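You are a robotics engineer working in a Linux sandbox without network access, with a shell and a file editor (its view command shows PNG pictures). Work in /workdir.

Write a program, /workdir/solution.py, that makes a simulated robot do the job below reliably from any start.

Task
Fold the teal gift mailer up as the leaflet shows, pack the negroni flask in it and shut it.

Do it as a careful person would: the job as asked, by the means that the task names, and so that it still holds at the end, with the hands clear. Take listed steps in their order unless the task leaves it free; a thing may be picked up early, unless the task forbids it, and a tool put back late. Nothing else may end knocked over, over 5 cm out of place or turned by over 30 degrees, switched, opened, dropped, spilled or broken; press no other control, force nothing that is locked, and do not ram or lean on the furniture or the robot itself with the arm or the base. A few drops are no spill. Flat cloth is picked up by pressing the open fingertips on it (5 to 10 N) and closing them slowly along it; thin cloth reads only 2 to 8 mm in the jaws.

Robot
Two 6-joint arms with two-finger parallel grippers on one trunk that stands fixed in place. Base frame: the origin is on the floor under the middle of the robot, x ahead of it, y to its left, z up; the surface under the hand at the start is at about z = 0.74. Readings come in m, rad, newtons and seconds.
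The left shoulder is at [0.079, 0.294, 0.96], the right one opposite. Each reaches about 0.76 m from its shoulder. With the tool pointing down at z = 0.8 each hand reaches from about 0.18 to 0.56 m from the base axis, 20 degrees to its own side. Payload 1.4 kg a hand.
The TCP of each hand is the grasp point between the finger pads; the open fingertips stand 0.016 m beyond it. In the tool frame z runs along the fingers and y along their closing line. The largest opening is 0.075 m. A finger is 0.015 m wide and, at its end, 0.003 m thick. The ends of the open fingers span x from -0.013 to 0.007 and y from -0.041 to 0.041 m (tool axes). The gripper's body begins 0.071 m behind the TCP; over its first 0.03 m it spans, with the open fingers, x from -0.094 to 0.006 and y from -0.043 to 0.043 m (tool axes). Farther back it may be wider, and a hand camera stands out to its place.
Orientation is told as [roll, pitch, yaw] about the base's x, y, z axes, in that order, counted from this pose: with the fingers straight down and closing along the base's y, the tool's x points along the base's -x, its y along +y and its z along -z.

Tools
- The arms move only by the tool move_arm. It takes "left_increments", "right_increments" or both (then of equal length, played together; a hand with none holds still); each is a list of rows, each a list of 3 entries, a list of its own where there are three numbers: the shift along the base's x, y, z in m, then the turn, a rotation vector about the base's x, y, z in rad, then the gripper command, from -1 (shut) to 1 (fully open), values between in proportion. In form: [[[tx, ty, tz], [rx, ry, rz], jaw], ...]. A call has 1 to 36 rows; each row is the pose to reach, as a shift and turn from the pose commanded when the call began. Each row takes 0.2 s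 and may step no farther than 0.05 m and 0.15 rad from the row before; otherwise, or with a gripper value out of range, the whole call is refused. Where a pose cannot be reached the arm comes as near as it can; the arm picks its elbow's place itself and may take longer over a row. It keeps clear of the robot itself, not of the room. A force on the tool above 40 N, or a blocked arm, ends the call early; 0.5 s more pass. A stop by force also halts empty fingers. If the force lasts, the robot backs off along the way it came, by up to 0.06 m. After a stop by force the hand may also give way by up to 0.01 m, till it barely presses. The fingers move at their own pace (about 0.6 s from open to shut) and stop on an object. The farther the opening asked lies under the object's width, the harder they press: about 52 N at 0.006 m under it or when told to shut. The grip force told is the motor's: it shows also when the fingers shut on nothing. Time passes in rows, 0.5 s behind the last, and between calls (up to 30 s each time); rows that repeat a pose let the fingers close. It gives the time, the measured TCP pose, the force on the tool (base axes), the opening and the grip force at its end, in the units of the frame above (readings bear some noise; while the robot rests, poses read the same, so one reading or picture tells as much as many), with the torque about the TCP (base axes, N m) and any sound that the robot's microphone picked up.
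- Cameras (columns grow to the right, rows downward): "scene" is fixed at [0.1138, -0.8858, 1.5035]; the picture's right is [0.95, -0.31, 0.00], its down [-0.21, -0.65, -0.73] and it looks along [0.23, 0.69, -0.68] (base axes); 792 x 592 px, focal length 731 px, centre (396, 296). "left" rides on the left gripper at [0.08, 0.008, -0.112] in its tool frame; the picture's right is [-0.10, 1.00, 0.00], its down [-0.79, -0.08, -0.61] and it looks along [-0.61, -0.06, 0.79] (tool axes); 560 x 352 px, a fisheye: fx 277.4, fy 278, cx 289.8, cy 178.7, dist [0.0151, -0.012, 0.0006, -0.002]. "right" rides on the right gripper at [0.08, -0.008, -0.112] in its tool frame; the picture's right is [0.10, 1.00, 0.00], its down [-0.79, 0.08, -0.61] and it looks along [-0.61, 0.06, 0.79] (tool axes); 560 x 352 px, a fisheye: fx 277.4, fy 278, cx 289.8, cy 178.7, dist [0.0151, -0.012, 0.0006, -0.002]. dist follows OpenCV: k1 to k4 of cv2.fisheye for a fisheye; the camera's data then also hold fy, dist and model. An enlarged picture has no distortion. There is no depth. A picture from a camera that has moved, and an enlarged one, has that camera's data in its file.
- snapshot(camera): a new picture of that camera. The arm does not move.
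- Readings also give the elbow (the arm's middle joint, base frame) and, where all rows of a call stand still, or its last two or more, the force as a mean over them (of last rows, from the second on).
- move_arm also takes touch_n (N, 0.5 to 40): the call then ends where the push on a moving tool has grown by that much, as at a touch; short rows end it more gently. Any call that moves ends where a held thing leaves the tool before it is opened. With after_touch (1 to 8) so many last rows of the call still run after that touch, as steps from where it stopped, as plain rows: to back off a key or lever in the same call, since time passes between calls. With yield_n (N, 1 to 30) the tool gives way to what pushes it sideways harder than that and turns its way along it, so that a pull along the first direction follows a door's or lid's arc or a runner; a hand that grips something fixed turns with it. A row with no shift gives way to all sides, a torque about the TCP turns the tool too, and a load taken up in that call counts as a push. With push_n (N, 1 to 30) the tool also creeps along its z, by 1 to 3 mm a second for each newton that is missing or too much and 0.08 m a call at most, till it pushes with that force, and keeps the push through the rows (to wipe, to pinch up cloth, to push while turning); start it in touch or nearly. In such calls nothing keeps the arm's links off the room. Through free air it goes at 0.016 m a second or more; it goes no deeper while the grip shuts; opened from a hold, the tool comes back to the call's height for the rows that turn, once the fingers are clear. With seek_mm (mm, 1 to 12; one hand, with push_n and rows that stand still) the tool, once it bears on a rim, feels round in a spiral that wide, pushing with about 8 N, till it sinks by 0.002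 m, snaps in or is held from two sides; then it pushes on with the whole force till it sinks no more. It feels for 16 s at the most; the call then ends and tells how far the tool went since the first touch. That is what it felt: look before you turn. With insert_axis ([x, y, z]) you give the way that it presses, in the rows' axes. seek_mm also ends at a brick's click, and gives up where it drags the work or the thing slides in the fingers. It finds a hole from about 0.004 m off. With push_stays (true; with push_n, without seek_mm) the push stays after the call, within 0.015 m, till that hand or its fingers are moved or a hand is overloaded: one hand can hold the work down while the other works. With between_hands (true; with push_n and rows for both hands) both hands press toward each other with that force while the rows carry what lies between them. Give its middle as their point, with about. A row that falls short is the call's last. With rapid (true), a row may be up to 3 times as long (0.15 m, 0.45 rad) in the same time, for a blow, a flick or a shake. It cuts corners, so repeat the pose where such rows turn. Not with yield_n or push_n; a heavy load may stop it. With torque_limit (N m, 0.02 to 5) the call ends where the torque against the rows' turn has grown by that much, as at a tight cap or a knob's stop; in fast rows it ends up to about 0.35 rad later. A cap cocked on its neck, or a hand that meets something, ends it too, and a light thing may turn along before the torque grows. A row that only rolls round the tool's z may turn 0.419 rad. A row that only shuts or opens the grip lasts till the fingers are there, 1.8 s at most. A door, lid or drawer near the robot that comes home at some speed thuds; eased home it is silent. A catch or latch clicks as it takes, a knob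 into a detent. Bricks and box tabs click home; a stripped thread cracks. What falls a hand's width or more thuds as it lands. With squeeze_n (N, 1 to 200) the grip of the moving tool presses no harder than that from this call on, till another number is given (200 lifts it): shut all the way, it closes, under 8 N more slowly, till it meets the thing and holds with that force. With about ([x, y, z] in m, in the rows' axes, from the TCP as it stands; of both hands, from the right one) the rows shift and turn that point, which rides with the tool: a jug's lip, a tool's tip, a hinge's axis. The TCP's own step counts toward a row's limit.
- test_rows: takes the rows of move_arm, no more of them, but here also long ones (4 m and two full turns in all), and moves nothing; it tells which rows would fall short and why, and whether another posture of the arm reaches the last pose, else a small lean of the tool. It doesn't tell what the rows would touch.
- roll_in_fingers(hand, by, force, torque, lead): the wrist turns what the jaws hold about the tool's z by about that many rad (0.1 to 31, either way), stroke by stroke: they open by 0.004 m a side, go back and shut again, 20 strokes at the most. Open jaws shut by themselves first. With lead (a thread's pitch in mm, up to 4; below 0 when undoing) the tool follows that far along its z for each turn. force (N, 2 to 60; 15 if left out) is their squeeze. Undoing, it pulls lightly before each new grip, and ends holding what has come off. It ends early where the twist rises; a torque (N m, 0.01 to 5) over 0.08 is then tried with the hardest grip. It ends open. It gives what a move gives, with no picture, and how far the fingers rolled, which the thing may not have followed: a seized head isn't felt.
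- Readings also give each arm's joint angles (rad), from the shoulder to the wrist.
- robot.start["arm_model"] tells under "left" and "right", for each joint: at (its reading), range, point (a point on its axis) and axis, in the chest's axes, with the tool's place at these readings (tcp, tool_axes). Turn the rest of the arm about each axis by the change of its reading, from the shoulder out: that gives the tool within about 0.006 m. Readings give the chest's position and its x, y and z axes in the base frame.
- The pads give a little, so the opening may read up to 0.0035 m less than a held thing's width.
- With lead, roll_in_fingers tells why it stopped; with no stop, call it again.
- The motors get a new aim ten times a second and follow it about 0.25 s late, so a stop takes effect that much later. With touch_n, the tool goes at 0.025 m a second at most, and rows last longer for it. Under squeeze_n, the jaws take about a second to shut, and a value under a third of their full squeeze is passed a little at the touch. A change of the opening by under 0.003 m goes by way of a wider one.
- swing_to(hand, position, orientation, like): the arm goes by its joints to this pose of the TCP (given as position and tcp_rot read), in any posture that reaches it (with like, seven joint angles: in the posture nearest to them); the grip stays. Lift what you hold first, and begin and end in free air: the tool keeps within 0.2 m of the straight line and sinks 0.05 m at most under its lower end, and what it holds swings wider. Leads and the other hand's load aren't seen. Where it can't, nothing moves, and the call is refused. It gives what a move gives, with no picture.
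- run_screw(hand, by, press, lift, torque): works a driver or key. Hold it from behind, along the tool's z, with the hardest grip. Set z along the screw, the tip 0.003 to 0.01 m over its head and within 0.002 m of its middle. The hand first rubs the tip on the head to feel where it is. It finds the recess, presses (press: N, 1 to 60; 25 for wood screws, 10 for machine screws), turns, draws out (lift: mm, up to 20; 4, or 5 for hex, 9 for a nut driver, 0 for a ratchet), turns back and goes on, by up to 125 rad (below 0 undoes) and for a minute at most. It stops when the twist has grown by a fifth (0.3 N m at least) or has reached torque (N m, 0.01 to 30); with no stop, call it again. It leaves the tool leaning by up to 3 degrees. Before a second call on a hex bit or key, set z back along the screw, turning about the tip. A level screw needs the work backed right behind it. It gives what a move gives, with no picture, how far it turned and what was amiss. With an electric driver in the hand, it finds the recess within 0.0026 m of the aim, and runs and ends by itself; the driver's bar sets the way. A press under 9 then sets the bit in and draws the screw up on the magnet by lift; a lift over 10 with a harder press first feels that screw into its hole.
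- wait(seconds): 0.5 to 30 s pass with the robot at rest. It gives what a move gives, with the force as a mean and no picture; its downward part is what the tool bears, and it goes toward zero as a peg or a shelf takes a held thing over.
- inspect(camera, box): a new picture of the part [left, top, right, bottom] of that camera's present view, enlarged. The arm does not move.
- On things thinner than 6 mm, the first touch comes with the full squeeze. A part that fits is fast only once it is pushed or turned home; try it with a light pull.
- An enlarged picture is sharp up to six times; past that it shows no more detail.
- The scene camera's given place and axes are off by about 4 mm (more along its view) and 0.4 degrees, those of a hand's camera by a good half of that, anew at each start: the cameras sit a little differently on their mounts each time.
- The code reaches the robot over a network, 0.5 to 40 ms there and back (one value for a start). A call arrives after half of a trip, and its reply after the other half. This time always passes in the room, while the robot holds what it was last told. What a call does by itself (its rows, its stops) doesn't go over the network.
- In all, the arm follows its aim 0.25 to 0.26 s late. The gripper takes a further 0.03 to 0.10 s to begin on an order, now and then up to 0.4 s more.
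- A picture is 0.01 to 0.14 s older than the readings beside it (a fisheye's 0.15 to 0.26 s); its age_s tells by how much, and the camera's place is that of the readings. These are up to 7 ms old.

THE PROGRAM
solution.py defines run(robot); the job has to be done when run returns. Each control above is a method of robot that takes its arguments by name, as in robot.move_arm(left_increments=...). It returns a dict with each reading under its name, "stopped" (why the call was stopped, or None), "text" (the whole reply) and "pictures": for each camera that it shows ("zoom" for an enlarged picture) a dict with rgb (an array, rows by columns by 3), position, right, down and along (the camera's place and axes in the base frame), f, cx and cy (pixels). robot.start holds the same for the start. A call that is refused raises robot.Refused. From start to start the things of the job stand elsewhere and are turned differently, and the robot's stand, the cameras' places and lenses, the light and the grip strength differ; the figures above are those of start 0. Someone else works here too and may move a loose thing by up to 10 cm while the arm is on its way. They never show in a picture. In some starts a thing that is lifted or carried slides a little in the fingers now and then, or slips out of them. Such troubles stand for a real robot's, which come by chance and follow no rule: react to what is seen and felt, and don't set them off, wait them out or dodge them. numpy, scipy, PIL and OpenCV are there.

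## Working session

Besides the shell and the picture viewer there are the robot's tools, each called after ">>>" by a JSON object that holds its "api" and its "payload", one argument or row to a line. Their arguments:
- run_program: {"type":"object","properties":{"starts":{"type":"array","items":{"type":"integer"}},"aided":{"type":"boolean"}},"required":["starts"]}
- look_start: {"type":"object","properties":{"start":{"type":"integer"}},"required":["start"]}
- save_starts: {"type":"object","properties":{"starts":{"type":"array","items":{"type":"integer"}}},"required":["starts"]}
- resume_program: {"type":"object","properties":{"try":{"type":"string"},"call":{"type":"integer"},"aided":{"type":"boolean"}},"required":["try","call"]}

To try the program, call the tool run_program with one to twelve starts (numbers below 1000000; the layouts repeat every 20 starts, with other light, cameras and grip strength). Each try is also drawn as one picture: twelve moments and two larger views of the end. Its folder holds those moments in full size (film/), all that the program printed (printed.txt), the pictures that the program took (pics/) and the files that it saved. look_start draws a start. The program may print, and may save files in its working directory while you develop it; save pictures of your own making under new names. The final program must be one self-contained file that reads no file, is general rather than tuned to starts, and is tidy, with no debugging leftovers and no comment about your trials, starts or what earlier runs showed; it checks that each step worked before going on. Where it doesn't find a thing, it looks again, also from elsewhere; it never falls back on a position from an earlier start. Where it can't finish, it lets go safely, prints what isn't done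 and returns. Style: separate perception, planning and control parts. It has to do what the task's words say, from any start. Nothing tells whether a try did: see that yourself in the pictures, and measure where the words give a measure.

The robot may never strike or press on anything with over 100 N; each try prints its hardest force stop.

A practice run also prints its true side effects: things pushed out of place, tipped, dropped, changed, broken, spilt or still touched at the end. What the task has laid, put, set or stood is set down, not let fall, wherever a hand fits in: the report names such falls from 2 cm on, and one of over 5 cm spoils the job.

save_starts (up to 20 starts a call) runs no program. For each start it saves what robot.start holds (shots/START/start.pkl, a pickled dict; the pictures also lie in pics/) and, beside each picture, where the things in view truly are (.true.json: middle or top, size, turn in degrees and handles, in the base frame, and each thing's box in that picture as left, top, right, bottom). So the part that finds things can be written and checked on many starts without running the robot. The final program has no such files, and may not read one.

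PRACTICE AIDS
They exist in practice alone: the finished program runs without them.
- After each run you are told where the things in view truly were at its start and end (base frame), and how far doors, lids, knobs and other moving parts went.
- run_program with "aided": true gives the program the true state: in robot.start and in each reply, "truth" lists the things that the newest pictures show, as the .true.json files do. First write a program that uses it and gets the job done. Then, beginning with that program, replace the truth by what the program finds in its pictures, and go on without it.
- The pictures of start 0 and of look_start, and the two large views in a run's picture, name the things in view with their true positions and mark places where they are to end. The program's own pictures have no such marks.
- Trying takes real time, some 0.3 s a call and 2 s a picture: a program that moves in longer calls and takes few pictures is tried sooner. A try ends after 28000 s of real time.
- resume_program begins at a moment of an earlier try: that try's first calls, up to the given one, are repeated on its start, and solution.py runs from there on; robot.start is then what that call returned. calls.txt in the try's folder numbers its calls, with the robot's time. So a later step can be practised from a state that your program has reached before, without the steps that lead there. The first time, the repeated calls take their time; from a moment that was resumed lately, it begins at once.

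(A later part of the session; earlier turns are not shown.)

```bash
cd /workdir && for s in 0 2 3 10; do echo "=== $s"; grep -E '^(####|## FAIL|  !!)' runs/075_start$s/dev.txt | cut -c1-210; done
```

```text
=== 0
#### step 0 find the blank t=0 real=0
#### step 1 move the flask aside t=6 real=24
#### step 2 pull the blank into reach t=24 real=60
#### step 3 measure the arms t=56 real=144
#### step 4 raise the front wall t=81 real=209
#### step 5 crease the front wall t=128 real=311
  !! 119 move_arm ['stopped in row 1 (right hand): the force on the tool passed its limit at 40 N (the readings are from after the stop); the commanded pose is now the measured one']
## FAIL 119 crease_front>push an arm was stopped on its way
#### step 6 raise the back wall t=277 real=583
#### step 7 fold the left ears in t=324 real=668
#### step 8 fold the right ears in t=379 real=775
#### step 9 roll the left wall over t=435 real=896
  !! 287 move_arm ['heard: click, click']
#### step 10 roll the right wall over t=516 real=1078
  !! 334 move_arm ['heard: click, click']
#### step 11 pack the flask t=592 real=1257
#### step 12 fold the lid's right wing t=633 real=1326
#### step 13 fold the lid's left wing t=657 real=1377
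#### step 14 fold the tuck flap t=694 real=1457
#### step 15 shut the lid t=719 real=1516
  !! 422 move_arm ['stopped in row 3 (left hand): the force on the tool passed its limit at 44 N (the readings are from after the stop); the commanded pose is now the measured one']
## FAIL 422 shut_lid>push an arm was stopped on its way
## FAIL 427 shut_lid>travel the right hand cannot reach its work
## FAIL 429 shut_lid>survey>swing>swing the left hand cannot reach its work
#### STOPPED 15 shut the lid the left hand cannot reach its work
=== 2
#### step 0 find the blank t=0 real=0
#### step 1 move the flask aside t=5 real=24
#### step 2 pull the blank into reach t=23 real=59
  !! 22 move_arm ['stopped in row 4 (right hand): the force on the tool passed its limit at 40 N (the readings are from after the stop); the commanded pose is now the measured one']
## FAIL 22 bring_blank>drag_blank an arm was stopped on its way
  !! 30 move_arm ['stopped in row 4 (right hand): the force on the tool passed its limit at 41 N (the readings are from after the stop); the commanded pose is now the measured one']
## FAIL 30 bring_blank>drag_blank an arm was stopped on its way
  !! 38 move_arm ['stopped in row 5 (right hand): the force on the tool passed its limit at 40 N (the readings are from after the stop); the commanded pose is now the measured one']
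## FAIL 38 bring_blank>drag_blank an arm was stopped on its way
  !! 46 move_arm ['stopped in row 4 (right hand): the force on the tool passed its limit at 40 N (the readings are from after the stop); the commanded pose is now the measured one']
## FAIL 46 bring_blank>drag_blank an arm was stopped on its way
  !! 54 move_arm ['stopped in row 4 (right hand): the force on the tool passed its limit at 40 N (the readings are from after the stop); the commanded pose is now the measured one']
## FAIL 54 bring_blank>drag_blank an arm was stopped on its way
## FAIL 56 bring_blank the blank does not follow the fingers
#### STOPPED 2 pull the blank into reach the blank does not follow the fingers
=== 3
#### step 0 find the blank t=0 real=0
#### step 1 move the flask aside t=6 real=24
#### step 2 pull the blank into reach t=25 real=64
## FAIL 56 bring_blank the blank does not follow the fingers
#### STOPPED 2 pull the blank into reach the blank does not follow the fingers
=== 10
#### step 0 find the blank t=0 real=0
#### step 1 move the flask aside t=6 real=24
#### step 2 pull the blank into reach t=23 real=62
#### step 3 measure the arms t=48 real=128
#### step 4 raise the front wall t=74 real=198
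#### step 5 crease the front wall t=120 real=306
#### step 6 raise the back wall t=277 real=601
#### step 7 fold the left ears in t=324 real=685
#### step 8 fold the right ears in t=419 real=876
#### step 9 roll the left wall over t=475 real=1001
  !! 337 move_arm ['stopped in row 2 (left hand): the force on the tool passed its limit at 40 N (the readings are from after the stop); the commanded pose is now the measured one']
## FAIL 337 roll_side>lock_side an arm was stopped on its way
## FAIL 424 roll_side the card does not stay folded
#### STOPPED 9 roll the left wall over the card does not stay folded
```

```bash
cd /workdir && sed -n '1,/step 4/p' runs/075_start0/dev.txt | cut -c1-200; echo; sed -n '/step 2/,$p' runs/075_start2/dev.txt | head -12 | cut -c1-200;  echo; sed -n '/step 2/,$p' runs/075_start3/dev.txt | head -30 | cut -c1-200
```

```text
#### step 0 find the blank t=0 real=0
## cal 3 [0 0 0] (285,-26,-4.0)
1 swing>swing  l[-3,101,128] e[-3,1,-2] F[-0,1,2] o75.0 r[-2,102,130] e[-2,2,0] F[3,3,-0] o75.0 |  (290,-26,-4.0) 
## cal 5 [0 1 0 1 0] (285,-25,-4.1)
4 swing>swing  l[-9,105,91] e[1,-0,1] F[3,-2,-0] o75.0 r[-10,104,90] e[0,-1,-0] F[3,1,-0] o75.0 |  (290,-26,-4.0) 
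## cal 7 [0 3 2 1 1 1 2] (284,-25,-4.0)
## flask -1 (463,339,176.8)
== checkpoint 6
#### step 1 move the flask aside t=6 real=24
7 swing  r[61,175,151] e[3,-1,1] F[-1,0,-2] o75.0 |  (290,-26,-4.0) 
8 take_flask>swing  l[121,376,106] e[2,1,0] F[-4,-0,0] o75.0 |  (290,-26,-4.0) 
## flask 1 (460,343,-172.6)
10 take_flask  l[149,380,41] e[-2,1,0] F[-4,-1,1] o75.0 |  (290,-26,-4.0) 
11 take_flask  l[150,380,16] e[-0,-0,-0] F[0,0,1] o75.0 |  (290,-26,-4.0) 
12 take_flask  l[152,381,5] e[2,1,-1] F[-1,-0,2] o56.6 |  (290,-26,-4.0) 
13 park_flask  l[83,473,17] e[0,0,-1] F[4,1,-2] o56.6 |  (290,-26,-4.0) 
14 park_flask  l[82,472,13] e[-2,0,9] F[0,1,21] o56.6 |  (290,-26,-4.0) 
15 park_flask  l[49,471,107] e[0,1,1] F[4,1,-0] o75.0 |  (290,-26,-4.0) 
## flask 1 (399,440,180.0)
== checkpoint 16
#### step 2 pull the blank into reach t=24 real=60
17 swing  l[-3,139,136] e[1,-1,1] F[3,-1,-1] o75.0 r[16,139,135] e[0,-0,0] F[2,-0,0] o75.0 |  (290,-26,-4.0) 
## 19 fit (284,-25,-4.0)  a=0.89 0s
##   true (-6,1,0.0) 
20 drag_blank>swing>swing  l[18,80,50] e[1,0,-0] F[-3,2,-0] o0.0 r[19,81,48] e[-4,1,-2] F[-3,-1,1] o0.0 |  (290,-26,-4.0) 
21 drag_blank  l[14,82,0] e[-4,2,2] F[0,2,10] o0.0 r[18,81,1] e[-5,1,3] F[-2,-5,19] o0.0 |  (290,-26,-4.0) 
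22 drag_blank  l[107,163,2] e[-15,-1,5] F[-5,1,8] o0.0 r[122,-3,2] e[-17,2,4] F[-6,-2,6] o0.0 |  (372,27,0.0) 
23 drag_blank>push  l[9,80,2] e[-9,1,5] F[-3,1,8] o0.0 r[11,82,1] e[-12,2,4] F[-4,-1,8] o0.0 |  (375,28,-1.0) 
24 drag_blank  l[9,80,53] e[0,-0,1] F[0,0,-2] o0.0 r[11,82,47] e[0,0,-4] F[2,-0,-2] o0.0 |  (376,28,-1.0) 
25 swing  l[-78,141,136] e[2,1,1] F[3,-1,-0] o75.0 r[-81,141,134] e[-1,1,-1] F[3,1,1] o75.0 |  (376,28,-1.0) 
## 27 fit (369,30,-0.8)  a=0.85 0s
##   true (-7,2,0.2) 
28 drag_blank>swing>swing  l[21,79,51] e[1,-1,1] F[-3,3,-0] o0.0 r[20,79,49] e[-0,-1,-1] F[-4,-2,1] o0.0 |  (376,28,-1.0) 
29 drag_blank  l[16,81,1] e[-4,1,3] F[0,1,9] o0.0 r[18,80,1] e[-3,-0,3] F[-3,-3,10] o0.0 |  (376,28,-1.0) 
30 drag_blank  l[34,97,2] e[-15,-4,4] F[-4,-0,6] o0.0 r[35,68,1] e[-17,9,4] F[-5,-4,9] o0.0 |  (388,38,-1.0) 
31 drag_blank>push  l[11,79,2] e[-8,-1,4] F[-5,0,9] o0.0 r[8,86,1] e[-13,6,4] F[-6,-5,10] o0.0 |  (392,40,-1.0) 
32 drag_blank  l[10,81,52] e[-2,2,0] F[-0,0,-3] o0.0 r[8,88,49] e[0,2,-2] F[0,2,-2] o0.0 |  (393,40,-1.0) 
33 swing  l[-78,140,135] e[2,0,-0] F[3,-0,1] o75.0 r[-79,139,135] e[1,-1,-0] F[3,2,0] o75.0 |  (393,40,-1.0) 
## 35 fit (387,43,-1.2)  a=0.77 0s
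##   true (-6,3,-0.2) 
36 drag_blank>swing>swing  l[21,79,49] e[2,-1,-1] F[-5,2,0] o0.0 r[21,80,49] e[0,0,-1] F[-4,-1,1] o0.0 |  (393,40,-1.0) 
37 drag_blank  l[16,82,2] e[-4,2,4] F[-2,1,8] o0.0 r[19,81,2] e[-2,1,4] F[-0,-1,8] o0.0 |  (393,40,-1.0) 
38 drag_blank  l[20,86,2] e[-10,-2,3] F[-4,1,5] o0.0 r[24,78,2] e[-11,6,3] F[-6,-4,7] o0.0 |  (396,42,-1.0) 
39 drag_blank>push  l[10,79,2] e[-9,-1,3] F[-6,0,8] o0.0 r[9,85,1] e[-11,5,3] F[-3,-2,11] o0.0 |  (396,42,-1.0) 
40 drag_blank  l[10,79,51] e[-0,1,-0] F[1,-0,-2] o0.0 r[12,85,50] e[2,0,-0] F[0,1,-1] o0.0 |  (397,43,-1.0) 
41 swing  l[-80,139,135] e[0,-1,0] F[2,-1,-0] o74.5 r[-79,139,135] e[1,-1,0] F[3,1,-0] o74.5 |  (397,43,-1.0) 
## 43 fit (390,45,-1.1)  a=0.85 0s
##   true (-7,2,-0.1) 
== checkpoint 43
#### step 3 measure the arms t=56 real=144
47 swing>swing  l[38,110,140] e[-2,0,0] F[-6,1,-1] o74.5 r[40,110,140] e[0,-0,-0] F[-5,-2,-1] o74.5 |  (397,43,-1.0) 
50 swing>swing  l[39,111,119] e[-1,1,-1] F[5,-1,-1] o74.5 r[40,110,119] e[0,-0,-1] F[5,2,-0] o74.5 |  (397,43,-1.0) 
53 swing>swing  l[-21,115,130] e[-1,0,0] F[3,-1,0] o74.5 r[-21,116,130] e[-1,1,0] F[3,2,-1] o74.5 |  (397,43,-1.0) 
56 swing>swing  l[50,81,80] e[-0,1,-0] F[-6,0,0] o74.5 r[50,81,80] e[0,1,-0] F[-4,-2,0] o74.5 |  (397,43,-1.0) 
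59 swing>swing  l[70,90,90] e[-0,0,-0] F[6,-0,-0] o74.5 r[70,89,89] e[-0,-1,-1] F[-1,-0,-2] o74.5 |  (397,43,-1.0) 
62 swing>swing  l[19,115,90] e[-1,-0,0] F[4,-1,-1] o74.5 r[19,116,89] e[-1,1,-1] F[4,2,-1] o74.5 |  (397,43,-1.0) 
## cal 15 [1 5 7 2 4 1 3 1 5 1 6 5 9 8 1 4 7 3 5 4 3 5] (391,43,-1.1)
65 survey>swing>swing  l[-82,142,135] e[-2,2,-0] F[2,-1,-0] o74.5 r[-80,141,135] e[-0,1,0] F[2,2,-0] o74.5 |  (397,43,-1.0) 
## 67 fit (392,43,-1.2)  a=0.83 0s
##   true (-5,-0,-0.2) 
== checkpoint 67
#### step 4 raise the front wall t=81 real=209

#### step 2 pull the blank into reach t=23 real=59
17 swing  l[-82,196,137] e[1,-1,2] F[3,-2,0] o74.9 r[-6,72,135] e[1,-0,0] F[3,-0,0] o74.9 |  (309,-126,-16.0) 
## 19 fit (317,-123,-15.5)  a=0.86 0s
##   true (8,3,0.5) 
20 drag_blank>swing>swing  l[8,79,49] e[-1,-0,-1] F[-3,3,0] o0.0 r[32,79,50] e[1,-0,-0] F[-3,-1,-0] o0.0 |  (309,-126,-16.0) 
21 drag_blank  l[5,81,8] e[-4,2,10] F[1,7,23] o0.0 r[23,82,5] e[-7,3,7] F[1,-6,31] o0.0 |  (309,-126,-16.0) 
  !! 22 move_arm ['stopped in row 4 (right hand): the force on the tool passed its limit at 40 N (the readings are from after the stop); the commanded pose is now the measured one']
## FAIL 22 bring_blank>drag_blank an arm was stopped on its way
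22 drag_blank  l[7,86,11] e[0,0,0] F[-3,3,1] o0.0 r[23,77,7] e[0,-0,0] F[1,0,10] o0.4 |  (309,-121,-16.0) 
23 retreat  l[1,96,99] e[-1,-2,-1] F[1,-0,-2] o11.9 |  (309,-121,-16.0) 
24 retreat  r[21,80,96] e[-1,-1,-4] F[-1,0,-1] o12.2 |  (308,-122,-16.0) 
25 swing  l[-85,200,133] e[-2,2,-2] F[3,-2,-0] o74.9 r[-10,73,132] e[-2,2,-3] F[3,0,0] o74.9 |  (308,-122,-16.0) 

#### step 2 pull the blank into reach t=25 real=64
17 swing  l[18,159,134] e[-1,-1,-1] F[4,-2,-0] o74.7 r[-147,65,134] e[1,0,-1] F[-3,-2,0] o75.0 |  (431,-11,37.0) 
## 19 fit (435,-5,36.5)  a=0.86 0s
##   true (4,6,-0.5) 
20 drag_blank>swing>swing  l[46,74,49] e[1,-2,-1] F[-5,2,2] o0.0 r[-4,76,52] e[1,0,2] F[-5,-2,-0] o0.0 |  (431,-11,37.0) 
21 drag_blank  l[44,78,2] e[-1,2,4] F[1,1,7] o0.0 r[-9,75,-0] e[-4,-1,2] F[-4,-3,5] o0.0 |  (431,-11,37.0) 
22 drag_blank  l[79,97,2] e[-7,-2,3] F[-3,-1,6] o0.0 r[-33,2,1] e[11,9,4] F[6,-4,11] o0.0 |  (409,20,24.0) 
23 drag_blank>push  l[41,71,1] e[-4,-5,3] F[2,-4,9] o0.0 r[7,76,-1] e[12,0,3] F[5,-7,17] o0.0 |  (409,21,23.0) 
24 drag_blank  l[41,73,51] e[-0,1,-0] F[-1,-1,-2] o0.0 r[10,73,51] e[4,-4,2] F[1,0,-2] o0.0 |  (409,21,23.0) 
25 swing  l[-81,140,137] e[-1,0,2] F[3,-1,-0] o74.8 r[-81,140,135] e[-1,0,-0] F[2,2,0] o75.0 |  (409,21,23.0) 
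## 27 fit (413,30,23.4) front=-5.6 a=0.81 0s
##   true (4,9,0.4) front=0.3
28 drag_blank>swing>swing  l[36,79,50] e[0,0,-0] F[-3,2,0] o0.0 r[5,78,51] e[1,-0,1] F[-5,-2,0] o0.0 |  (409,21,23.0) 
29 drag_blank  l[32,81,1] e[-4,3,3] F[-1,1,10] o0.0 r[-0,78,-0] e[-4,-1,2] F[-1,0,5] o0.0 |  (409,21,23.0) 
30 drag_blank  l[49,83,1] e[-12,1,4] F[-5,-0,5] o0.0 r[-17,56,1] e[14,6,5] F[6,-2,9] o0.0 |  (404,29,18.0) 
31 drag_blank>push  l[28,76,1] e[-9,-2,3] F[-8,1,7] o0.0 r[16,78,-1] e[12,-0,3] F[4,-4,12] o0.0 |  (404,30,17.0) 
32 drag_blank  l[28,76,50] e[1,-1,-1] F[0,-1,-2] o0.0 r[20,75,51] e[4,-3,2] F[1,0,-2] o0.0 |  (404,30,17.0) 
33 swing  l[-81,140,134] e[-1,0,-1] F[3,-0,1] o74.8 r[-81,142,134] e[-1,2,-1] F[2,1,0] o75.0 |  (404,30,17.0) 
## 35 fit (409,38,16.8) front=-4.4 a=0.85 0s
##   true (5,8,-0.2) front=0.3
36 drag_blank>swing>swing  l[32,79,50] e[0,0,-0] F[-4,1,0] o0.0 r[10,79,51] e[1,-0,1] F[-5,-3,1] o0.0 |  (404,30,17.0) 
37 drag_blank  l[28,81,1] e[-3,2,3] F[-2,3,12] o0.0 r[4,79,0] e[-4,0,2] F[0,-0,6] o0.0 |  (404,30,17.0) 
38 drag_blank  l[36,83,1] e[-13,3,4] F[-6,2,6] o0.0 r[-7,70,1] e[13,5,4] F[6,-2,7] o0.0 |  (402,32,15.0) 
39 drag_blank>push  l[23,78,1] e[-9,-1,4] F[-7,1,7] o0.0 r[19,80,-1] e[11,1,2] F[5,-5,17] o0.0 |  (402,33,14.0) 
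40 drag_blank  l[24,79,50] e[1,0,-1] F[1,-1,-2] o0.0 r[23,78,50] e[3,-2,1] F[-0,0,-2] o0.0 |  (402,33,14.0) 
41 swing  l[-81,138,136] e[-1,-2,1] F[3,-3,0] o74.7 r[-80,142,135] e[-0,2,0] F[2,1,0] o75.0 |  (402,33,14.0) 
## 43 fit (407,41,14.0) front=-5.0 a=0.79 0s
##   true (5,8,0.0) front=0.3
44 drag_blank>swing>swing  l[29,78,50] e[-0,-2,-0] F[-2,1,2] o0.0 r[12,79,50] e[2,-0,0] F[-5,-2,2] o0.0 |  (402,33,14.0) 
45 drag_blank  l[25,82,1] e[-5,3,3] F[-1,1,10] o0.0 r[6,80,-0] e[-4,1,2] F[-0,-1,7] o0.0 |  (402,33,14.0) 
```

```bash
cd /workdir && sed -n '1,/step 2/p' runs/075_start2/dev.txt | cut -c1-200;  sed -n '/step 2/,$p' runs/075_start2/dev.txt | sed -n 13,42p | cut -c1-200; ls runs/075_start2/film runs/075_start2/pics | head -60
```

```text
#### step 0 find the blank t=0 real=0
## cal 3 [1 0 0] (316,-123,-15.6)
1 swing>swing  l[-2,102,129] e[-2,2,-1] F[0,-0,1] o74.9 r[-1,100,130] e[-1,-0,0] F[2,-0,0] o74.9 |  (309,-126,-16.0) 
## cal 5 [1 2 1 2 1] (318,-123,-15.7)
4 swing>swing  l[-11,104,91] e[-1,-1,1] F[4,-3,-1] o74.9 r[-11,105,90] e[-1,-0,0] F[2,0,-2] o74.9 |  (309,-126,-16.0) 
## cal 7 [1 6 1 1 0 4 1] (316,-123,-15.6)
## flask -1 (424,222,-12.7)
== checkpoint 6
#### step 1 move the flask aside t=5 real=24
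7 swing  r[37,75,151] e[2,-1,1] F[0,0,-2] o74.9 |  (309,-126,-16.0) 
8 take_flask>swing  l[-24,360,105] e[1,2,-1] F[-4,1,-1] o74.9 |  (309,-126,-16.0) 
## flask 1 (425,223,-23.8)
10 take_flask  l[11,363,41] e[-1,1,0] F[-3,2,1] o74.9 |  (309,-126,-16.0) 
11 take_flask  l[11,363,16] e[-0,1,-0] F[-1,0,1] o74.9 |  (309,-126,-16.0) 
12 take_flask  l[11,361,6] e[-0,-1,0] F[-4,1,8] o56.9 |  (309,-126,-16.0) 
13 park_flask  l[-70,564,16] e[1,-0,-2] F[-3,-1,-0] o56.9 |  (309,-126,-16.0) 
14 park_flask  l[-71,564,6] e[0,-0,2] F[1,-1,9] o56.9 |  (309,-126,-16.0) 
15 park_flask  l[-104,558,106] e[1,4,0] F[4,1,-0] o74.9 |  (309,-126,-16.0) 
## flask 1 (400,436,-0.0)
== checkpoint 16
#### step 2 pull the blank into reach t=23 real=59
## 27 fit (317,-117,-15.4)  a=0.83 0s
##   true (9,5,0.6) 
28 drag_blank>swing>swing  l[8,80,47] e[-2,1,-3] F[-4,3,1] o0.0 r[29,80,46] e[-1,1,-4] F[-3,-1,1] o0.0 |  (308,-122,-16.0) 
29 drag_blank  l[3,81,8] e[-6,2,10] F[-0,5,23] o0.0 r[22,84,4] e[-9,4,6] F[0,-6,29] o0.0 |  (308,-122,-16.0) 
  !! 30 move_arm ['stopped in row 4 (right hand): the force on the tool passed its limit at 41 N (the readings are from after the stop); the commanded pose is now the measured one']
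## FAIL 30 bring_blank>drag_blank an arm was stopped on its way
30 drag_blank  l[6,85,10] e[0,0,0] F[-2,3,2] o0.0 r[23,79,7] e[0,-0,0] F[0,-1,12] o0.4 |  (308,-119,-16.0) 
31 retreat  l[2,96,100] e[1,-1,-0] F[-1,0,-2] o11.9 |  (308,-119,-16.0) 
32 retreat  r[22,81,98] e[-1,-2,-2] F[-1,1,-2] o11.9 |  (308,-119,-16.0) 
33 swing  l[-82,193,134] e[-1,1,-1] F[2,-2,1] o74.9 r[-8,80,132] e[-1,2,-3] F[2,0,0] o74.9 |  (308,-119,-16.0) 
## 35 fit (317,-115,-15.5)  a=0.82 0s
##   true (9,4,0.5) 
36 drag_blank>swing>swing  l[7,82,48] e[-2,2,-2] F[-4,4,1] o0.0 r[29,81,50] e[-2,2,-0] F[-2,0,1] o0.0 |  (308,-119,-16.0) 
37 drag_blank  l[5,82,8] e[-4,2,10] F[2,7,24] o0.0 r[22,83,3] e[-9,4,5] F[0,-6,31] o0.0 |  (308,-119,-16.0) 
  !! 38 move_arm ['stopped in row 5 (right hand): the force on the tool passed its limit at 40 N (the readings are from after the stop); the commanded pose is now the measured one']
## FAIL 38 bring_blank>drag_blank an arm was stopped on its way
38 drag_blank  l[3,104,10] e[0,0,0] F[-3,1,1] o0.0 r[20,67,7] e[0,-0,0] F[-0,-1,2] o0.0 |  (306,-105,-15.0) 
39 retreat  l[-0,112,102] e[2,-3,2] F[0,0,-1] o11.9 |  (306,-105,-15.0) 
40 retreat  r[19,67,99] e[0,-2,-1] F[1,-0,-2] o11.9 |  (305,-106,-15.0) 
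41 swing  l[-80,187,137] e[1,-3,2] F[2,-3,0] o74.9 r[-5,79,135] e[1,-0,0] F[2,0,-0] o74.5 |  (305,-106,-15.0) 
## 43 fit (314,-102,-15.1)  a=0.80 0s
##   true (9,4,-0.1) 
44 drag_blank>swing>swing  l[11,77,51] e[1,-2,1] F[-3,3,-1] o0.0 r[31,77,52] e[1,-2,2] F[-3,1,-0] o0.0 |  (305,-106,-15.0) 
45 drag_blank  l[6,79,7] e[-4,-0,9] F[3,5,25] o0.0 r[25,79,6] e[-6,-0,8] F[-0,-7,30] o0.0 |  (305,-106,-15.0) 
  !! 46 move_arm ['stopped in row 4 (right hand): the force on the tool passed its limit at 40 N (the readings are from after the stop); the commanded pose is now the measured one']
## FAIL 46 bring_blank>drag_blank an arm was stopped on its way
46 drag_blank  l[9,84,10] e[0,0,0] F[-2,3,2] o0.0 r[23,73,7] e[0,-0,0] F[2,1,10] o0.0 |  (305,-100,-15.0) 
47 retreat  l[4,94,101] e[0,-2,1] F[0,-1,-2] o11.9 |  (305,-100,-15.0) 
48 retreat  r[23,77,99] e[-0,-0,-1] F[0,0,-2] o11.9 |  (304,-102,-15.0) 
49 swing  l[-76,180,135] e[-2,1,0] F[2,-2,0] o74.9 r[-0,94,136] e[0,2,1] F[3,1,0] o74.9 |  (304,-102,-15.0) 
runs/075_start2/film:
00_0s.png
01_5s.png
02_16s.png
03_23s.png
04_36s.png
05_41s.png
06_52s.png
07_58s.png
08_69s.png
09_74s.png
10_79s.png
11_79s.png

runs/075_start2/pics:
000_left.json
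000_left.png
000_right.json
000_right.png
000_scene.json
000_scene.png
002_left.json
002_left.png
003_right.json
003_right.png
006_left.json
006_left.png
007_right.json
007_right.png
011_left.json
011_left.png
020_left.json
020_left.png
022_left.json
022_left.png
023_right.json
023_right.png
032_left.json
032_left.png
033_right.json
033_right.png
042_left.json
042_left.png
043_right.json
043_right.png
052_left.json
052_left.png
053_right.json
053_right.png
062_left.json
062_left.png
063_right.json
063_right.png
071_scene.json
071_scene.png
```

View /workdir/runs/075_start2/film.png

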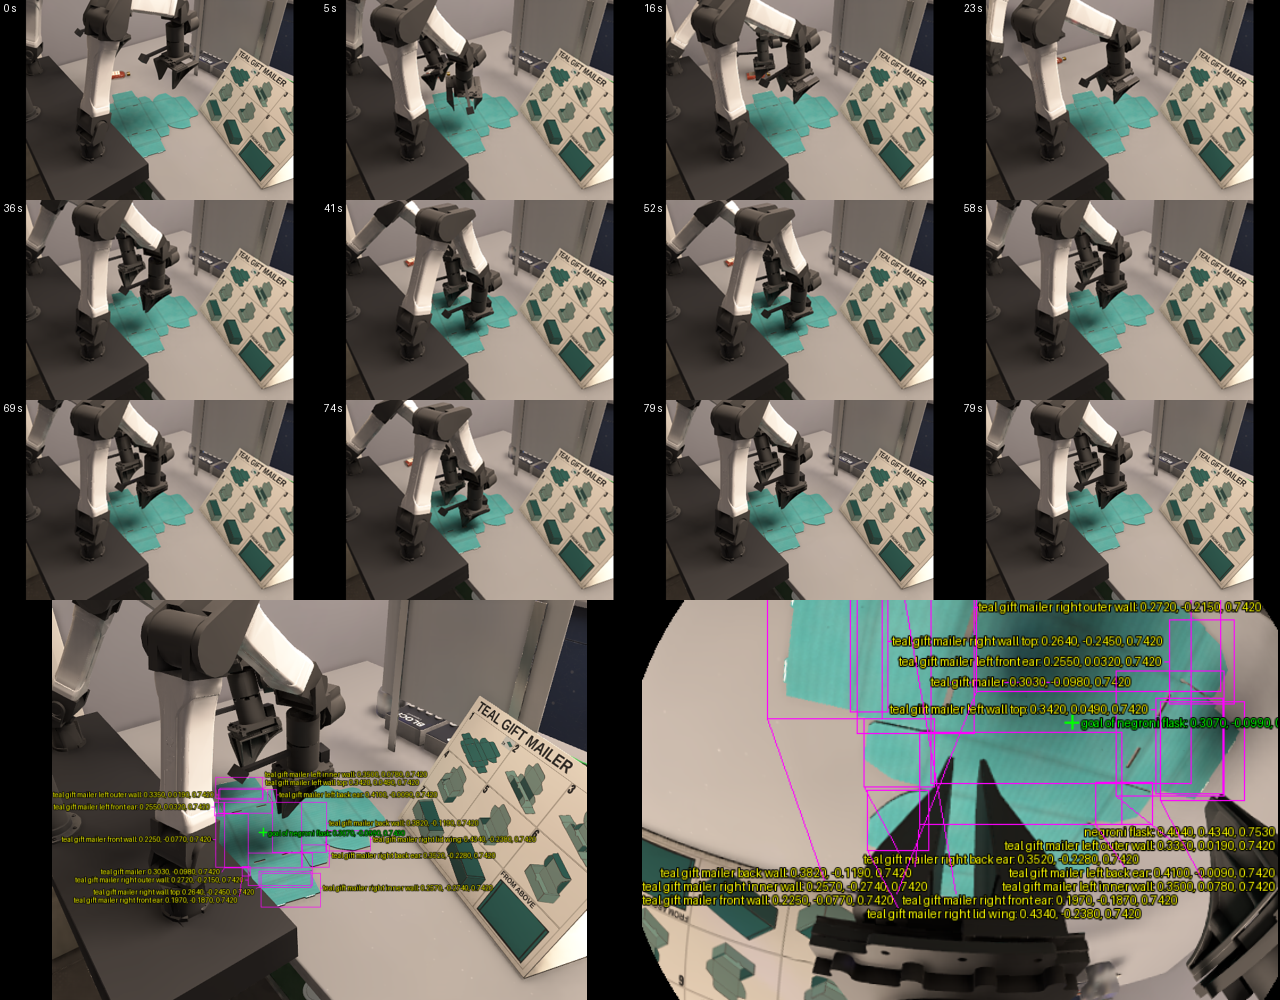

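```bash
cd /workdir && sed -n '/step 1 /,/step 6/p' runs/075_start10/dev.txt | grep -v swing | head -75 | cut -c1-220
```

```text
#### step 1 move the flask aside t=6 real=24
## flask 1 (354,206,-41.2)
10 take_flask  l[-29,334,42] e[2,-0,1] F[-2,1,0] o75.0 |  (290,-128,-16.0) 
11 take_flask  l[-31,333,16] e[-1,-1,-0] F[0,-1,1] o75.0 |  (290,-128,-16.0) 
12 take_flask  l[-29,334,6] e[1,0,-0] F[0,-1,4] o56.6 |  (290,-128,-16.0) 
13 park_flask  l[-47,571,18] e[3,0,0] F[-2,0,-1] o56.6 |  (290,-128,-16.0) 
14 park_flask  l[-48,572,4] e[2,1,0] F[-1,-1,0] o56.6 |  (290,-128,-16.0) 
15 park_flask  l[-84,562,105] e[0,0,-1] F[4,2,-1] o74.5 |  (290,-128,-16.0) 
## flask 1 (398,442,0.0)
== checkpoint 16
#### step 2 pull the blank into reach t=23 real=62
## 19 fit (292,-124,-15.8)  a=0.86 0s
##   true (2,4,0.2) 
21 drag_blank  l[6,80,3] e[-3,1,5] F[1,2,14] o0.0 r[25,80,2] e[-6,1,4] F[-1,-3,14] o0.0 |  (290,-128,-16.0) 
22 drag_blank  l[44,272,1] e[0,-4,1] F[-3,-0,2] o0.0 r[99,-128,4] e[-9,0,6] F[-6,-1,6] o0.0 |  (374,12,-5.0) 
23 drag_blank>push  l[8,77,1] e[-1,-2,1] F[-4,-1,2] o0.0 r[22,77,4] e[-9,-2,5] F[-0,2,12] o0.0 |  (374,12,-5.0) 
24 drag_blank  l[9,78,49] e[0,0,-2] F[1,0,-2] o0.0 r[25,77,55] e[3,-0,1] F[0,1,-2] o0.0 |  (374,12,-5.0) 
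## 27 fit (373,18,-4.7) flap=3.1 a=0.41 0s
##   true (-1,6,0.3) flap=-0.0
29 drag_blank  l[13,80,1] e[-3,-0,3] F[-3,2,8] o0.0 r[19,80,3] e[-5,1,5] F[1,-3,12] o0.0 |  (374,12,-5.0) 
30 drag_blank  l[23,111,0] e[-11,-4,3] F[-4,1,5] o0.0 r[40,50,4] e[-13,6,5] F[-6,-4,7] o0.0 |  (387,36,-2.0) 
31 drag_blank>push  l[8,78,0] e[-9,-2,3] F[-6,0,7] o0.0 r[11,85,3] e[-12,5,4] F[-6,-4,11] o0.0 |  (388,37,-3.0) 
32 drag_blank  l[9,78,48] e[1,-0,-2] F[1,0,-2] o0.0 r[14,85,53] e[2,-0,0] F[0,-0,-3] o0.0 |  (389,37,-3.0) 
## 35 fit (393,42,-3.1)  a=0.45 0s
##   true (4,5,-0.1) Lwing=0.3
== checkpoint 35
#### step 3 measure the arms t=48 real=128
## cal 15 [ 1  3  7  2  2  5  1  2  5  1  5  7  8  7  6  1  6 13  7  4  2  3] (391,41,-3.1)
## 59 fit (393,40,-3.1)  a=0.81 0s
##   true (4,3,-0.1) 
== checkpoint 59
#### step 4 raise the front wall t=74 real=198
60 travel  l[-75,136,48] e[1,-1,-0] F[-3,1,0] o29.7 r[-34,35,3] e[-4,5,-1] F[-0,-3,23] o0.0 |  (389,37,-3.0) 
61 pry  l[-78,131,3] e[-2,2,3] F[2,2,13] o29.7 |  (389,37,-3.0) 
62 pry  l[-77,123,3] e[-1,0,2] F[1,10,6] o30.5 |  (389,37,-3.0) 
63 pry  l[-77,116,29] e[-1,3,-2] F[2,8,1] o30.2 | Lfear=32 (389,37,-3.0) 
65 raise_wall  l[-78,130,40] e[-2,-1,-0] F[2,-1,-2] o29.7 | Lfear=13 (389,37,-3.0) 
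66 raise_wall  l[-78,137,15] e[-2,0,0] F[-0,1,2] o29.7 |  (389,37,-3.0) 
67 raise_wall  l[-91,95,14] e[-10,3,-4] F[1,1,-4] o23.8 | Lfear=43 (389,37,-3.0) 
68 raise_wall  l[-84,99,12] e[-3,0,-0] F[-1,4,8] o2.2 | Lfear=50 front=2.2 (389,37,-3.0) 
69 lift  r[-26,29,79] e[4,-1,-0] F[-0,1,-2] o0.0 | front=0.3 (392,35,-4.0) 
72 raise_wall  l[-79,109,18] e[8,-7,1] F[-2,0,3] o2.2 | Lfear=0.1 front=127 (356,41,-1.0) 
74 raise_wall  l[-96,136,69] e[2,1,0] F[-0,-1,-2] o26.0 | Lfear=10 front=73 (352,37,-7.0) 
75 travel  l[-49,204,110] e[1,-1,0] F[-3,-1,-1] o26.0 |  (352,37,-7.0) 
## 78 fit (355,41,-6.7) front=71 Lfear=10 a=0.83 1s
##   true (3,4,0.3) 
== checkpoint 78
#### step 5 crease the front wall t=120 real=306
80 carry  l[-61,27,21] e[0,-1,-2] F[-4,-1,3] o2.2 |  (351,37,-6.0) 
81 carry  l[-78,26,81] e[2,-2,0] F[0,0,-1] o30.2 |  (373,43,0.0) 
## 84 fit (377,48,0.1) front=71 Lfear=10 a=0.88 1s
##   true (4,5,0.1) 
85 travel  l[-70,120,96] e[0,-0,1] F[-1,-0,2] o0.0 r[33,33,4] e[-2,3,-0] F[-3,-4,13] o0.0 |  (373,43,0.0) 
86 travel  l[-86,48,31] e[-2,3,-3] F[-0,-1,2] o0.0 |  (373,43,0.0) 
87 push  l[-67,44,42] e[-1,-1,-0] F[-2,-0,-2] o0.0 | front=77 (373,43,0.0) 
88 push  l[-55,45,39] e[-5,-0,-4] F[-4,0,1] o0.0 | front=95 (374,44,0.0) 
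89 push  l[-41,47,36] e[-5,2,-4] F[-6,2,4] o0.0 | front=102 (380,47,-4.0) 
90 push  l[-28,46,27] e[-3,1,-4] F[-8,2,3] o0.0 |  (391,52,-10.0) 
91 push  l[-22,48,17] e[-5,3,-5] F[-8,2,4] o0.0 |  (397,53,-14.0) 
92 push  l[-21,48,17] e[-4,3,-4] F[-6,3,1] o0.0 |  (397,53,-14.0) 
94 crease_front  l[-71,108,97] e[4,-2,2] F[-1,-1,-2] o0.0 | front=73 (399,54,-15.0) 
95 lift  r[37,30,88] e[2,0,-1] F[2,1,-2] o0.0 |  (398,54,-15.0) 
## 98 fit (402,58,-14.9) front=70 Lfear=9.2 Rfear=-4.4 a=0.80 1s
##   true (4,4,0.1) Rfear=-1.3
100 carry  l[-60,26,24] e[1,-2,1] F[-1,1,1] o2.2 |  (399,55,-14.0) 
101 carry  l[-79,27,81] e[1,-1,-0] F[1,1,-2] o30.2 |  (376,45,-2.0) 
## 104 fit (379,50,-1.6) front=71 Lfear=9.8 a=0.89 1s
##   true (3,5,0.4) 
105 travel  l[-70,120,95] e[-0,-0,0] F[-0,-1,1] o0.0 r[32,34,4] e[-3,4,-0] F[-3,-3,14] o0.0 |  (376,45,-2.0) 
106 travel  l[-89,50,32] e[-4,5,-2] F[-1,-1,2] o0.0 |  (376,45,-2.0) 
107 push  l[-66,43,43] e[-0,-2,2] F[-3,2,2] o0.0 | front=78 (376,45,-2.0) 
108 push  l[-55,45,41] e[-5,-0,-2] F[-4,2,1] o0.0 | front=94 (376,45,-2.0) 
109 push  l[-41,48,36] e[-5,3,-3] F[-6,2,3] o0.0 | front=103 (381,48,-5.0) 
110 push  l[-27,47,29] e[-3,2,-2] F[-7,2,4] o0.0 |  (393,53,-12.0) 
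111 push  l[-25,48,17] e[-7,3,-4] F[-9,3,5] o0.0 |  (397,54,-14.0) 
```

```bash
cd /workdir && sed -n '/step 5/,/step 6/p' runs/075_start10/dev.txt | grep -v swing | tail -n +32 | grep -E 'push|fit|travel' | cut -c1-160; echo; sed -n '/step 5/,/step 6/p' runs/075_start0/dev.txt | grep -E 'push|fit|travel|retreat' | cut -c1-160; grep -n -A16 'def press_front\|def crease\|def press' src_old/p.py | head -50
```

```text
## 118 fit (403,59,-15.9) front=70 Lfear=9.0 Rfear=-4.5 a=0.78 1s
## 124 fit (380,49,-0.7) front=71 Lfear=9.5 a=0.89 1s
125 travel  l[-70,119,95] e[-0,-1,0] F[-0,-1,2] o0.0 r[32,34,4] e[-3,4,-0] F[-3,-5,14] o0.0 |  (377,44,-1.0) 
126 travel  l[-86,46,34] e[-1,1,1] F[-1,0,2] o0.0 |  (377,44,-1.0) 
127 push  l[-68,45,42] e[-1,-0,0] F[-3,-0,0] o0.0 | front=76 (377,44,-1.0) 
128 push  l[-57,46,39] e[-7,1,-4] F[-4,0,2] o0.0 | front=91 (377,44,-1.0) 
129 push  l[-41,48,35] e[-5,3,-5] F[-5,2,3] o0.0 | front=104 (382,47,-4.0) 
130 push  l[-25,46,30] e[-1,1,-1] F[-8,3,6] o0.0 | front=108 (393,52,-11.0) 
131 push  l[-15,44,24] e[2,-1,2] F[-6,2,5] o0.0 | front=133 Lfear=0.2 (394,52,-11.0) 
132 push  l[-15,44,23] e[2,-1,2] F[-3,1,4] o0.0 |  (394,52,-11.0) 
## 138 fit (399,56,-11.0) front=76 Lfear=3.3 Rfear=-3.1 a=0.83 1s
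## 144 fit (373,49,-1.3) front=74 Lfear=6.7 a=0.89 1s
145 travel  l[-70,119,96] e[0,-1,1] F[-2,1,-1] o0.0 r[31,33,4] e[-4,3,-0] F[3,-0,16] o0.0 |  (369,45,-1.0) 
146 travel  l[-88,49,31] e[-4,4,-2] F[-0,0,3] o0.0 |  (369,45,-1.0) 
147 push  l[-65,43,43] e[1,-2,1] F[-2,-0,-1] o0.0 | front=80 (369,45,-1.0) 
148 push  l[-55,45,41] e[-5,-0,-2] F[-3,1,3] o0.0 | front=94 (369,45,-1.0) 
149 push  l[-42,47,36] e[-6,2,-4] F[-6,1,4] o0.0 | front=115 (369,45,-1.0) 
150 push  l[-30,47,28] e[-6,2,-3] F[-7,3,6] o0.0 | front=135 Lfear=-0.6 (370,45,-2.0) 
151 push  l[-15,46,25] e[2,1,3] F[-11,6,13] o0.0 | front=143 Lfear=-18 Rfear=-17 (379,45,-5.0) 
152 push  l[-15,45,24] e[2,0,3] F[-8,4,9] o0.0 | Lfear=-25 Rfear=-23 (379,45,-5.0) 
## 158 fit (384,48,-4.8) front=84 Lfear=-4.0 Lwing=-3.4 Rfear=-10 a=0.77 1s

## 92 fit (378,47,-0.1) front=71 Lfear=11 a=0.86 1s
93 travel  l[-70,120,95] e[0,-0,-0] F[-0,-1,2] o0.0 r[32,34,3] e[-3,4,-1] F[0,-1,18] o0.0 |  (383,45,0.0) 
94 travel  l[-90,50,31] e[-6,5,-3] F[0,-0,1] o0.0 |  (383,45,0.0) 
95 push  l[-66,43,44] e[0,-2,2] F[-3,2,2] o0.0 | front=80 (383,45,0.0) 
96 push  l[-55,44,41] e[-5,-1,-2] F[-3,0,1] o0.0 | front=94 (383,45,0.0) 
97 push  l[-41,47,36] e[-5,2,-3] F[-7,2,4] o0.0 | front=104 (389,48,-3.0) 
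98 push  l[-27,47,28] e[-3,2,-3] F[-7,3,5] o0.0 |  (401,53,-11.0) 
99 push  l[-24,48,17] e[-7,3,-5] F[-8,4,5] o0.0 | front=102 (405,55,-13.0) 
100 push  l[-23,49,16] e[-6,4,-5] F[-5,2,3] o0.0 |  (406,55,-14.0) 
## 106 fit (402,55,-13.7) front=70 Lfear=9.8 Rfear=-3.9 a=0.80 1s
## 112 fit (377,49,-0.5) front=72 Lfear=11 Rbear=4.2 Rinner=3.3 a=0.69 1s
113 travel  l[-70,120,94] e[-0,-0,-1] F[-0,-0,1] o0.0 r[31,35,3] e[-4,5,-1] F[-2,-2,16] o0.0 |  (382,47,0.0) 
114 travel  l[-89,48,29] e[-5,3,-4] F[0,0,1] o0.0 |  (382,47,0.0) 
115 push  l[-64,43,43] e[2,-2,1] F[-1,-2,-2] o0.0 | front=80 (382,47,0.0) 
116 push  l[-55,44,40] e[-5,-1,-3] F[-5,0,1] o0.0 | front=94 (382,47,0.0) 
117 push  l[-42,47,34] e[-6,2,-6] F[-7,2,4] o0.0 | front=105 (387,50,-3.0) 
118 push  l[-28,46,28] e[-4,1,-2] F[-7,3,3] o0.0 | front=129 Lfear=0.8 (388,50,-3.0) 
## FAIL 119 crease_front>push an arm was stopped on its way
119 push  l[-16,45,26] e[0,0,0] F[1,-0,1] o0.0 | front=136 Lfear=-6.7 Rfear=-6.0 (396,50,-6.0) 
120 retreat  l[-41,67,101] e[-1,-1,1] F[-0,0,-3] o12.0 | front=76 Lfear=1.9 Rfear=-1.2 (401,52,-9.0) 
121 retreat  r[51,46,110] e[5,-5,10] F[0,-0,-2] o12.0 |  (403,52,-9.0) 
## 124 fit (398,53,-8.5) front=75 a=0.91 1s
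## 130 fit (374,50,-0.2) front=74 a=0.90 1s
131 travel  l[-71,120,93] e[-1,0,-2] F[0,0,2] o0.0 r[36,33,6] e[1,3,2] F[-3,-3,4] o0.0 |  (379,49,0.0) 
132 travel  l[-90,49,29] e[-6,4,-4] F[-0,0,2] o0.0 |  (379,49,0.0) 
133 push  l[-65,42,42] e[1,-3,0] F[-3,2,1] o0.0 | front=79 (379,49,0.0) 
134 push  l[-55,46,40] e[-4,1,-4] F[-2,2,1] o0.0 | front=88 (381,50,-2.0) 
135 push  l[-39,46,39] e[-3,1,-0] F[-4,2,2] o0.0 | front=103 (386,52,-4.0) 
136 push  l[-23,45,32] e[2,0,1] F[-5,2,4] o0.0 | front=116 (393,55,-9.0) 
137 push  l[-13,44,25] e[4,-1,3] F[-6,2,8] o0.0 | front=136 Lfear=-1.5 (394,55,-9.0) 
138 push  l[-13,44,25] e[4,-1,3] F[-2,2,6] o0.0 | Lfear=-4.3 Rfear=-4.0 (394,55,-9.0) 
## 144 fit (391,55,-9.1) front=77 Lwing=-3.1 a=0.86 1s
## 150 fit (373,50,-0.9) front=75 a=0.88 1s
151 travel  l[-72,121,94] e[-2,1,-1] F[-0,-0,1] o0.0 r[36,32,5] e[1,2,1] F[-2,-2,8] o0.0 |  (378,48,-1.0) 
152 travel  l[-89,48,30] e[-4,3,-4] F[0,0,1] o0.0 |  (378,48,-1.0) 
153 push  l[-65,42,43] e[2,-3,2] F[-2,-0,-3] o0.0 | front=81 (378,48,-1.0) 
154 push  l[-56,45,40] e[-5,-0,-3] F[-2,0,1] o0.0 | front=93 (378,48,-1.0) 
155 push  l[-41,44,36] e[-5,-1,-3] F[-4,1,2] o0.0 | front=114 (379,49,-1.0) 
156 push  l[-25,45,29] e[-1,0,-2] F[-7,2,6] o0.0 | front=135 Lfear=-0.8 (381,50,-3.0) 
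157 push  l[-13,44,26] e[4,-1,4] F[-10,4,11] o0.0 | front=142 Lfear=-14 Rfear=-13 (388,49,-5.0) 
158 push  l[-12,43,26] e[5,-2,4] F[-4,2,8] o0.0 | Lfear=-19 Rfear=-16 (390,49,-6.0) 
## 164 fit (385,49,-5.5) front=82 Rfear=-5.2 a=0.89 1s
145:def press_walls(pb=156,pf=156,held=1):
146-    h=(0,185,4,90,0,35)
147-    if held: M.path({-1:[A(-1,0,170,90,*h[3:],o=70),A(-1,0,185,14,*h[3:],o=70),A(-1,*h,o=70),A(-1,*h,o=70,f=(0,0,-4))]},.1)
148-    at=(-15,16,45)
149-    M.path({1:[K(1,20,175,90,0,0,35),K(1,88,160,50,-15,8,45),K(1,88,125,44,*at),K(1,*warc(1,58,52,76,7,*at))]},.1)
150-    bend(1,76,at,pb,7);M.path({1:[K(1,80,160,50,-15,8,45)]});retrue()
151-    at=(90,-22,25)
152-    M.path({1:[K(1,10,175,90,20,-5,35),K(1,-80,100,90,*at),K(1,-88,40,60,*at),K(1,*warc(-1,58,52,30,4,*at))]},.12)
153-    bend(-1,30,at,pf,4);M.path({1:[K(1,-70,110,90,*at)]})
154-    if held: up(-1,85)
155-    D.wait(seconds=5);rep('rel');zoom()
156-def earpt(s,w,o,dz=0,r=30,h=34):
157-    return K(s,54+h*np.cos(w*DEG)-r*np.sin(w*DEG)-dz*.3,91,1.3+h*np.sin(w*DEG)+r*np.cos(w*DEG)+dz,0,-22-(w-77),0,o)
158-def prop(s):
159-    up(s,85);M.path({s:[earpt(s,77,40,45),earpt(s,77,40),earpt(s,77,0),earpt(s,77,0)]},.1);rep('clamp %.1f'%(M.servos[s].read_opening/MM),s)
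160-    M.path({s:[Aim(earpt(s,79,0).tip,0,(0,0,-8))]})
161-def prop2(s): M.path({s:[Aim(earpt(s,w,0).tip,0,(0,0,-8)) for w in(86,94)]});rep(f'prop {FF()}',s)
--
163:def press_front(peak=156):
164-    at=(90,-30,30);M.path({1:[K(1,-80,130,90,*at)]},.15);hold(-1,28,38,(90,0,29),f=8)
165-    M.path({1:[K(1,-88,45,60,*at),K(1,*warc(-1,58,44,45,4,*at))]},.12)
166-    for w in (78,100,120,140,peak,peak): M.follow({1:[K(1,*warc(-1,w,42,45,3.5,*at))]},8);rep(f'f{w} {FF()}',1)
167-    D.wait(seconds=5);M.path({1:[K(1,*warc(-1,w,42,45,5,*at)) for w in(135,115,95,75)]+[K(1,-70,110,90,*at)]});up(-1,85);rep('rel')
168-def seat(s):
169-    at=(0,-22,5);M.path({s:[K(s,-18,88,80,*at),K(s,-18,88,60,*at),A(s,-18,88,57,*at,f=(0,0,-10))]});D.wait(seconds=2);rep(f'seat {W(s)} '+FF(),s);M.path({s:[K(s,-25,88,90,*at)]});D.snapshot(camera=NAME[s]);rep('')
```

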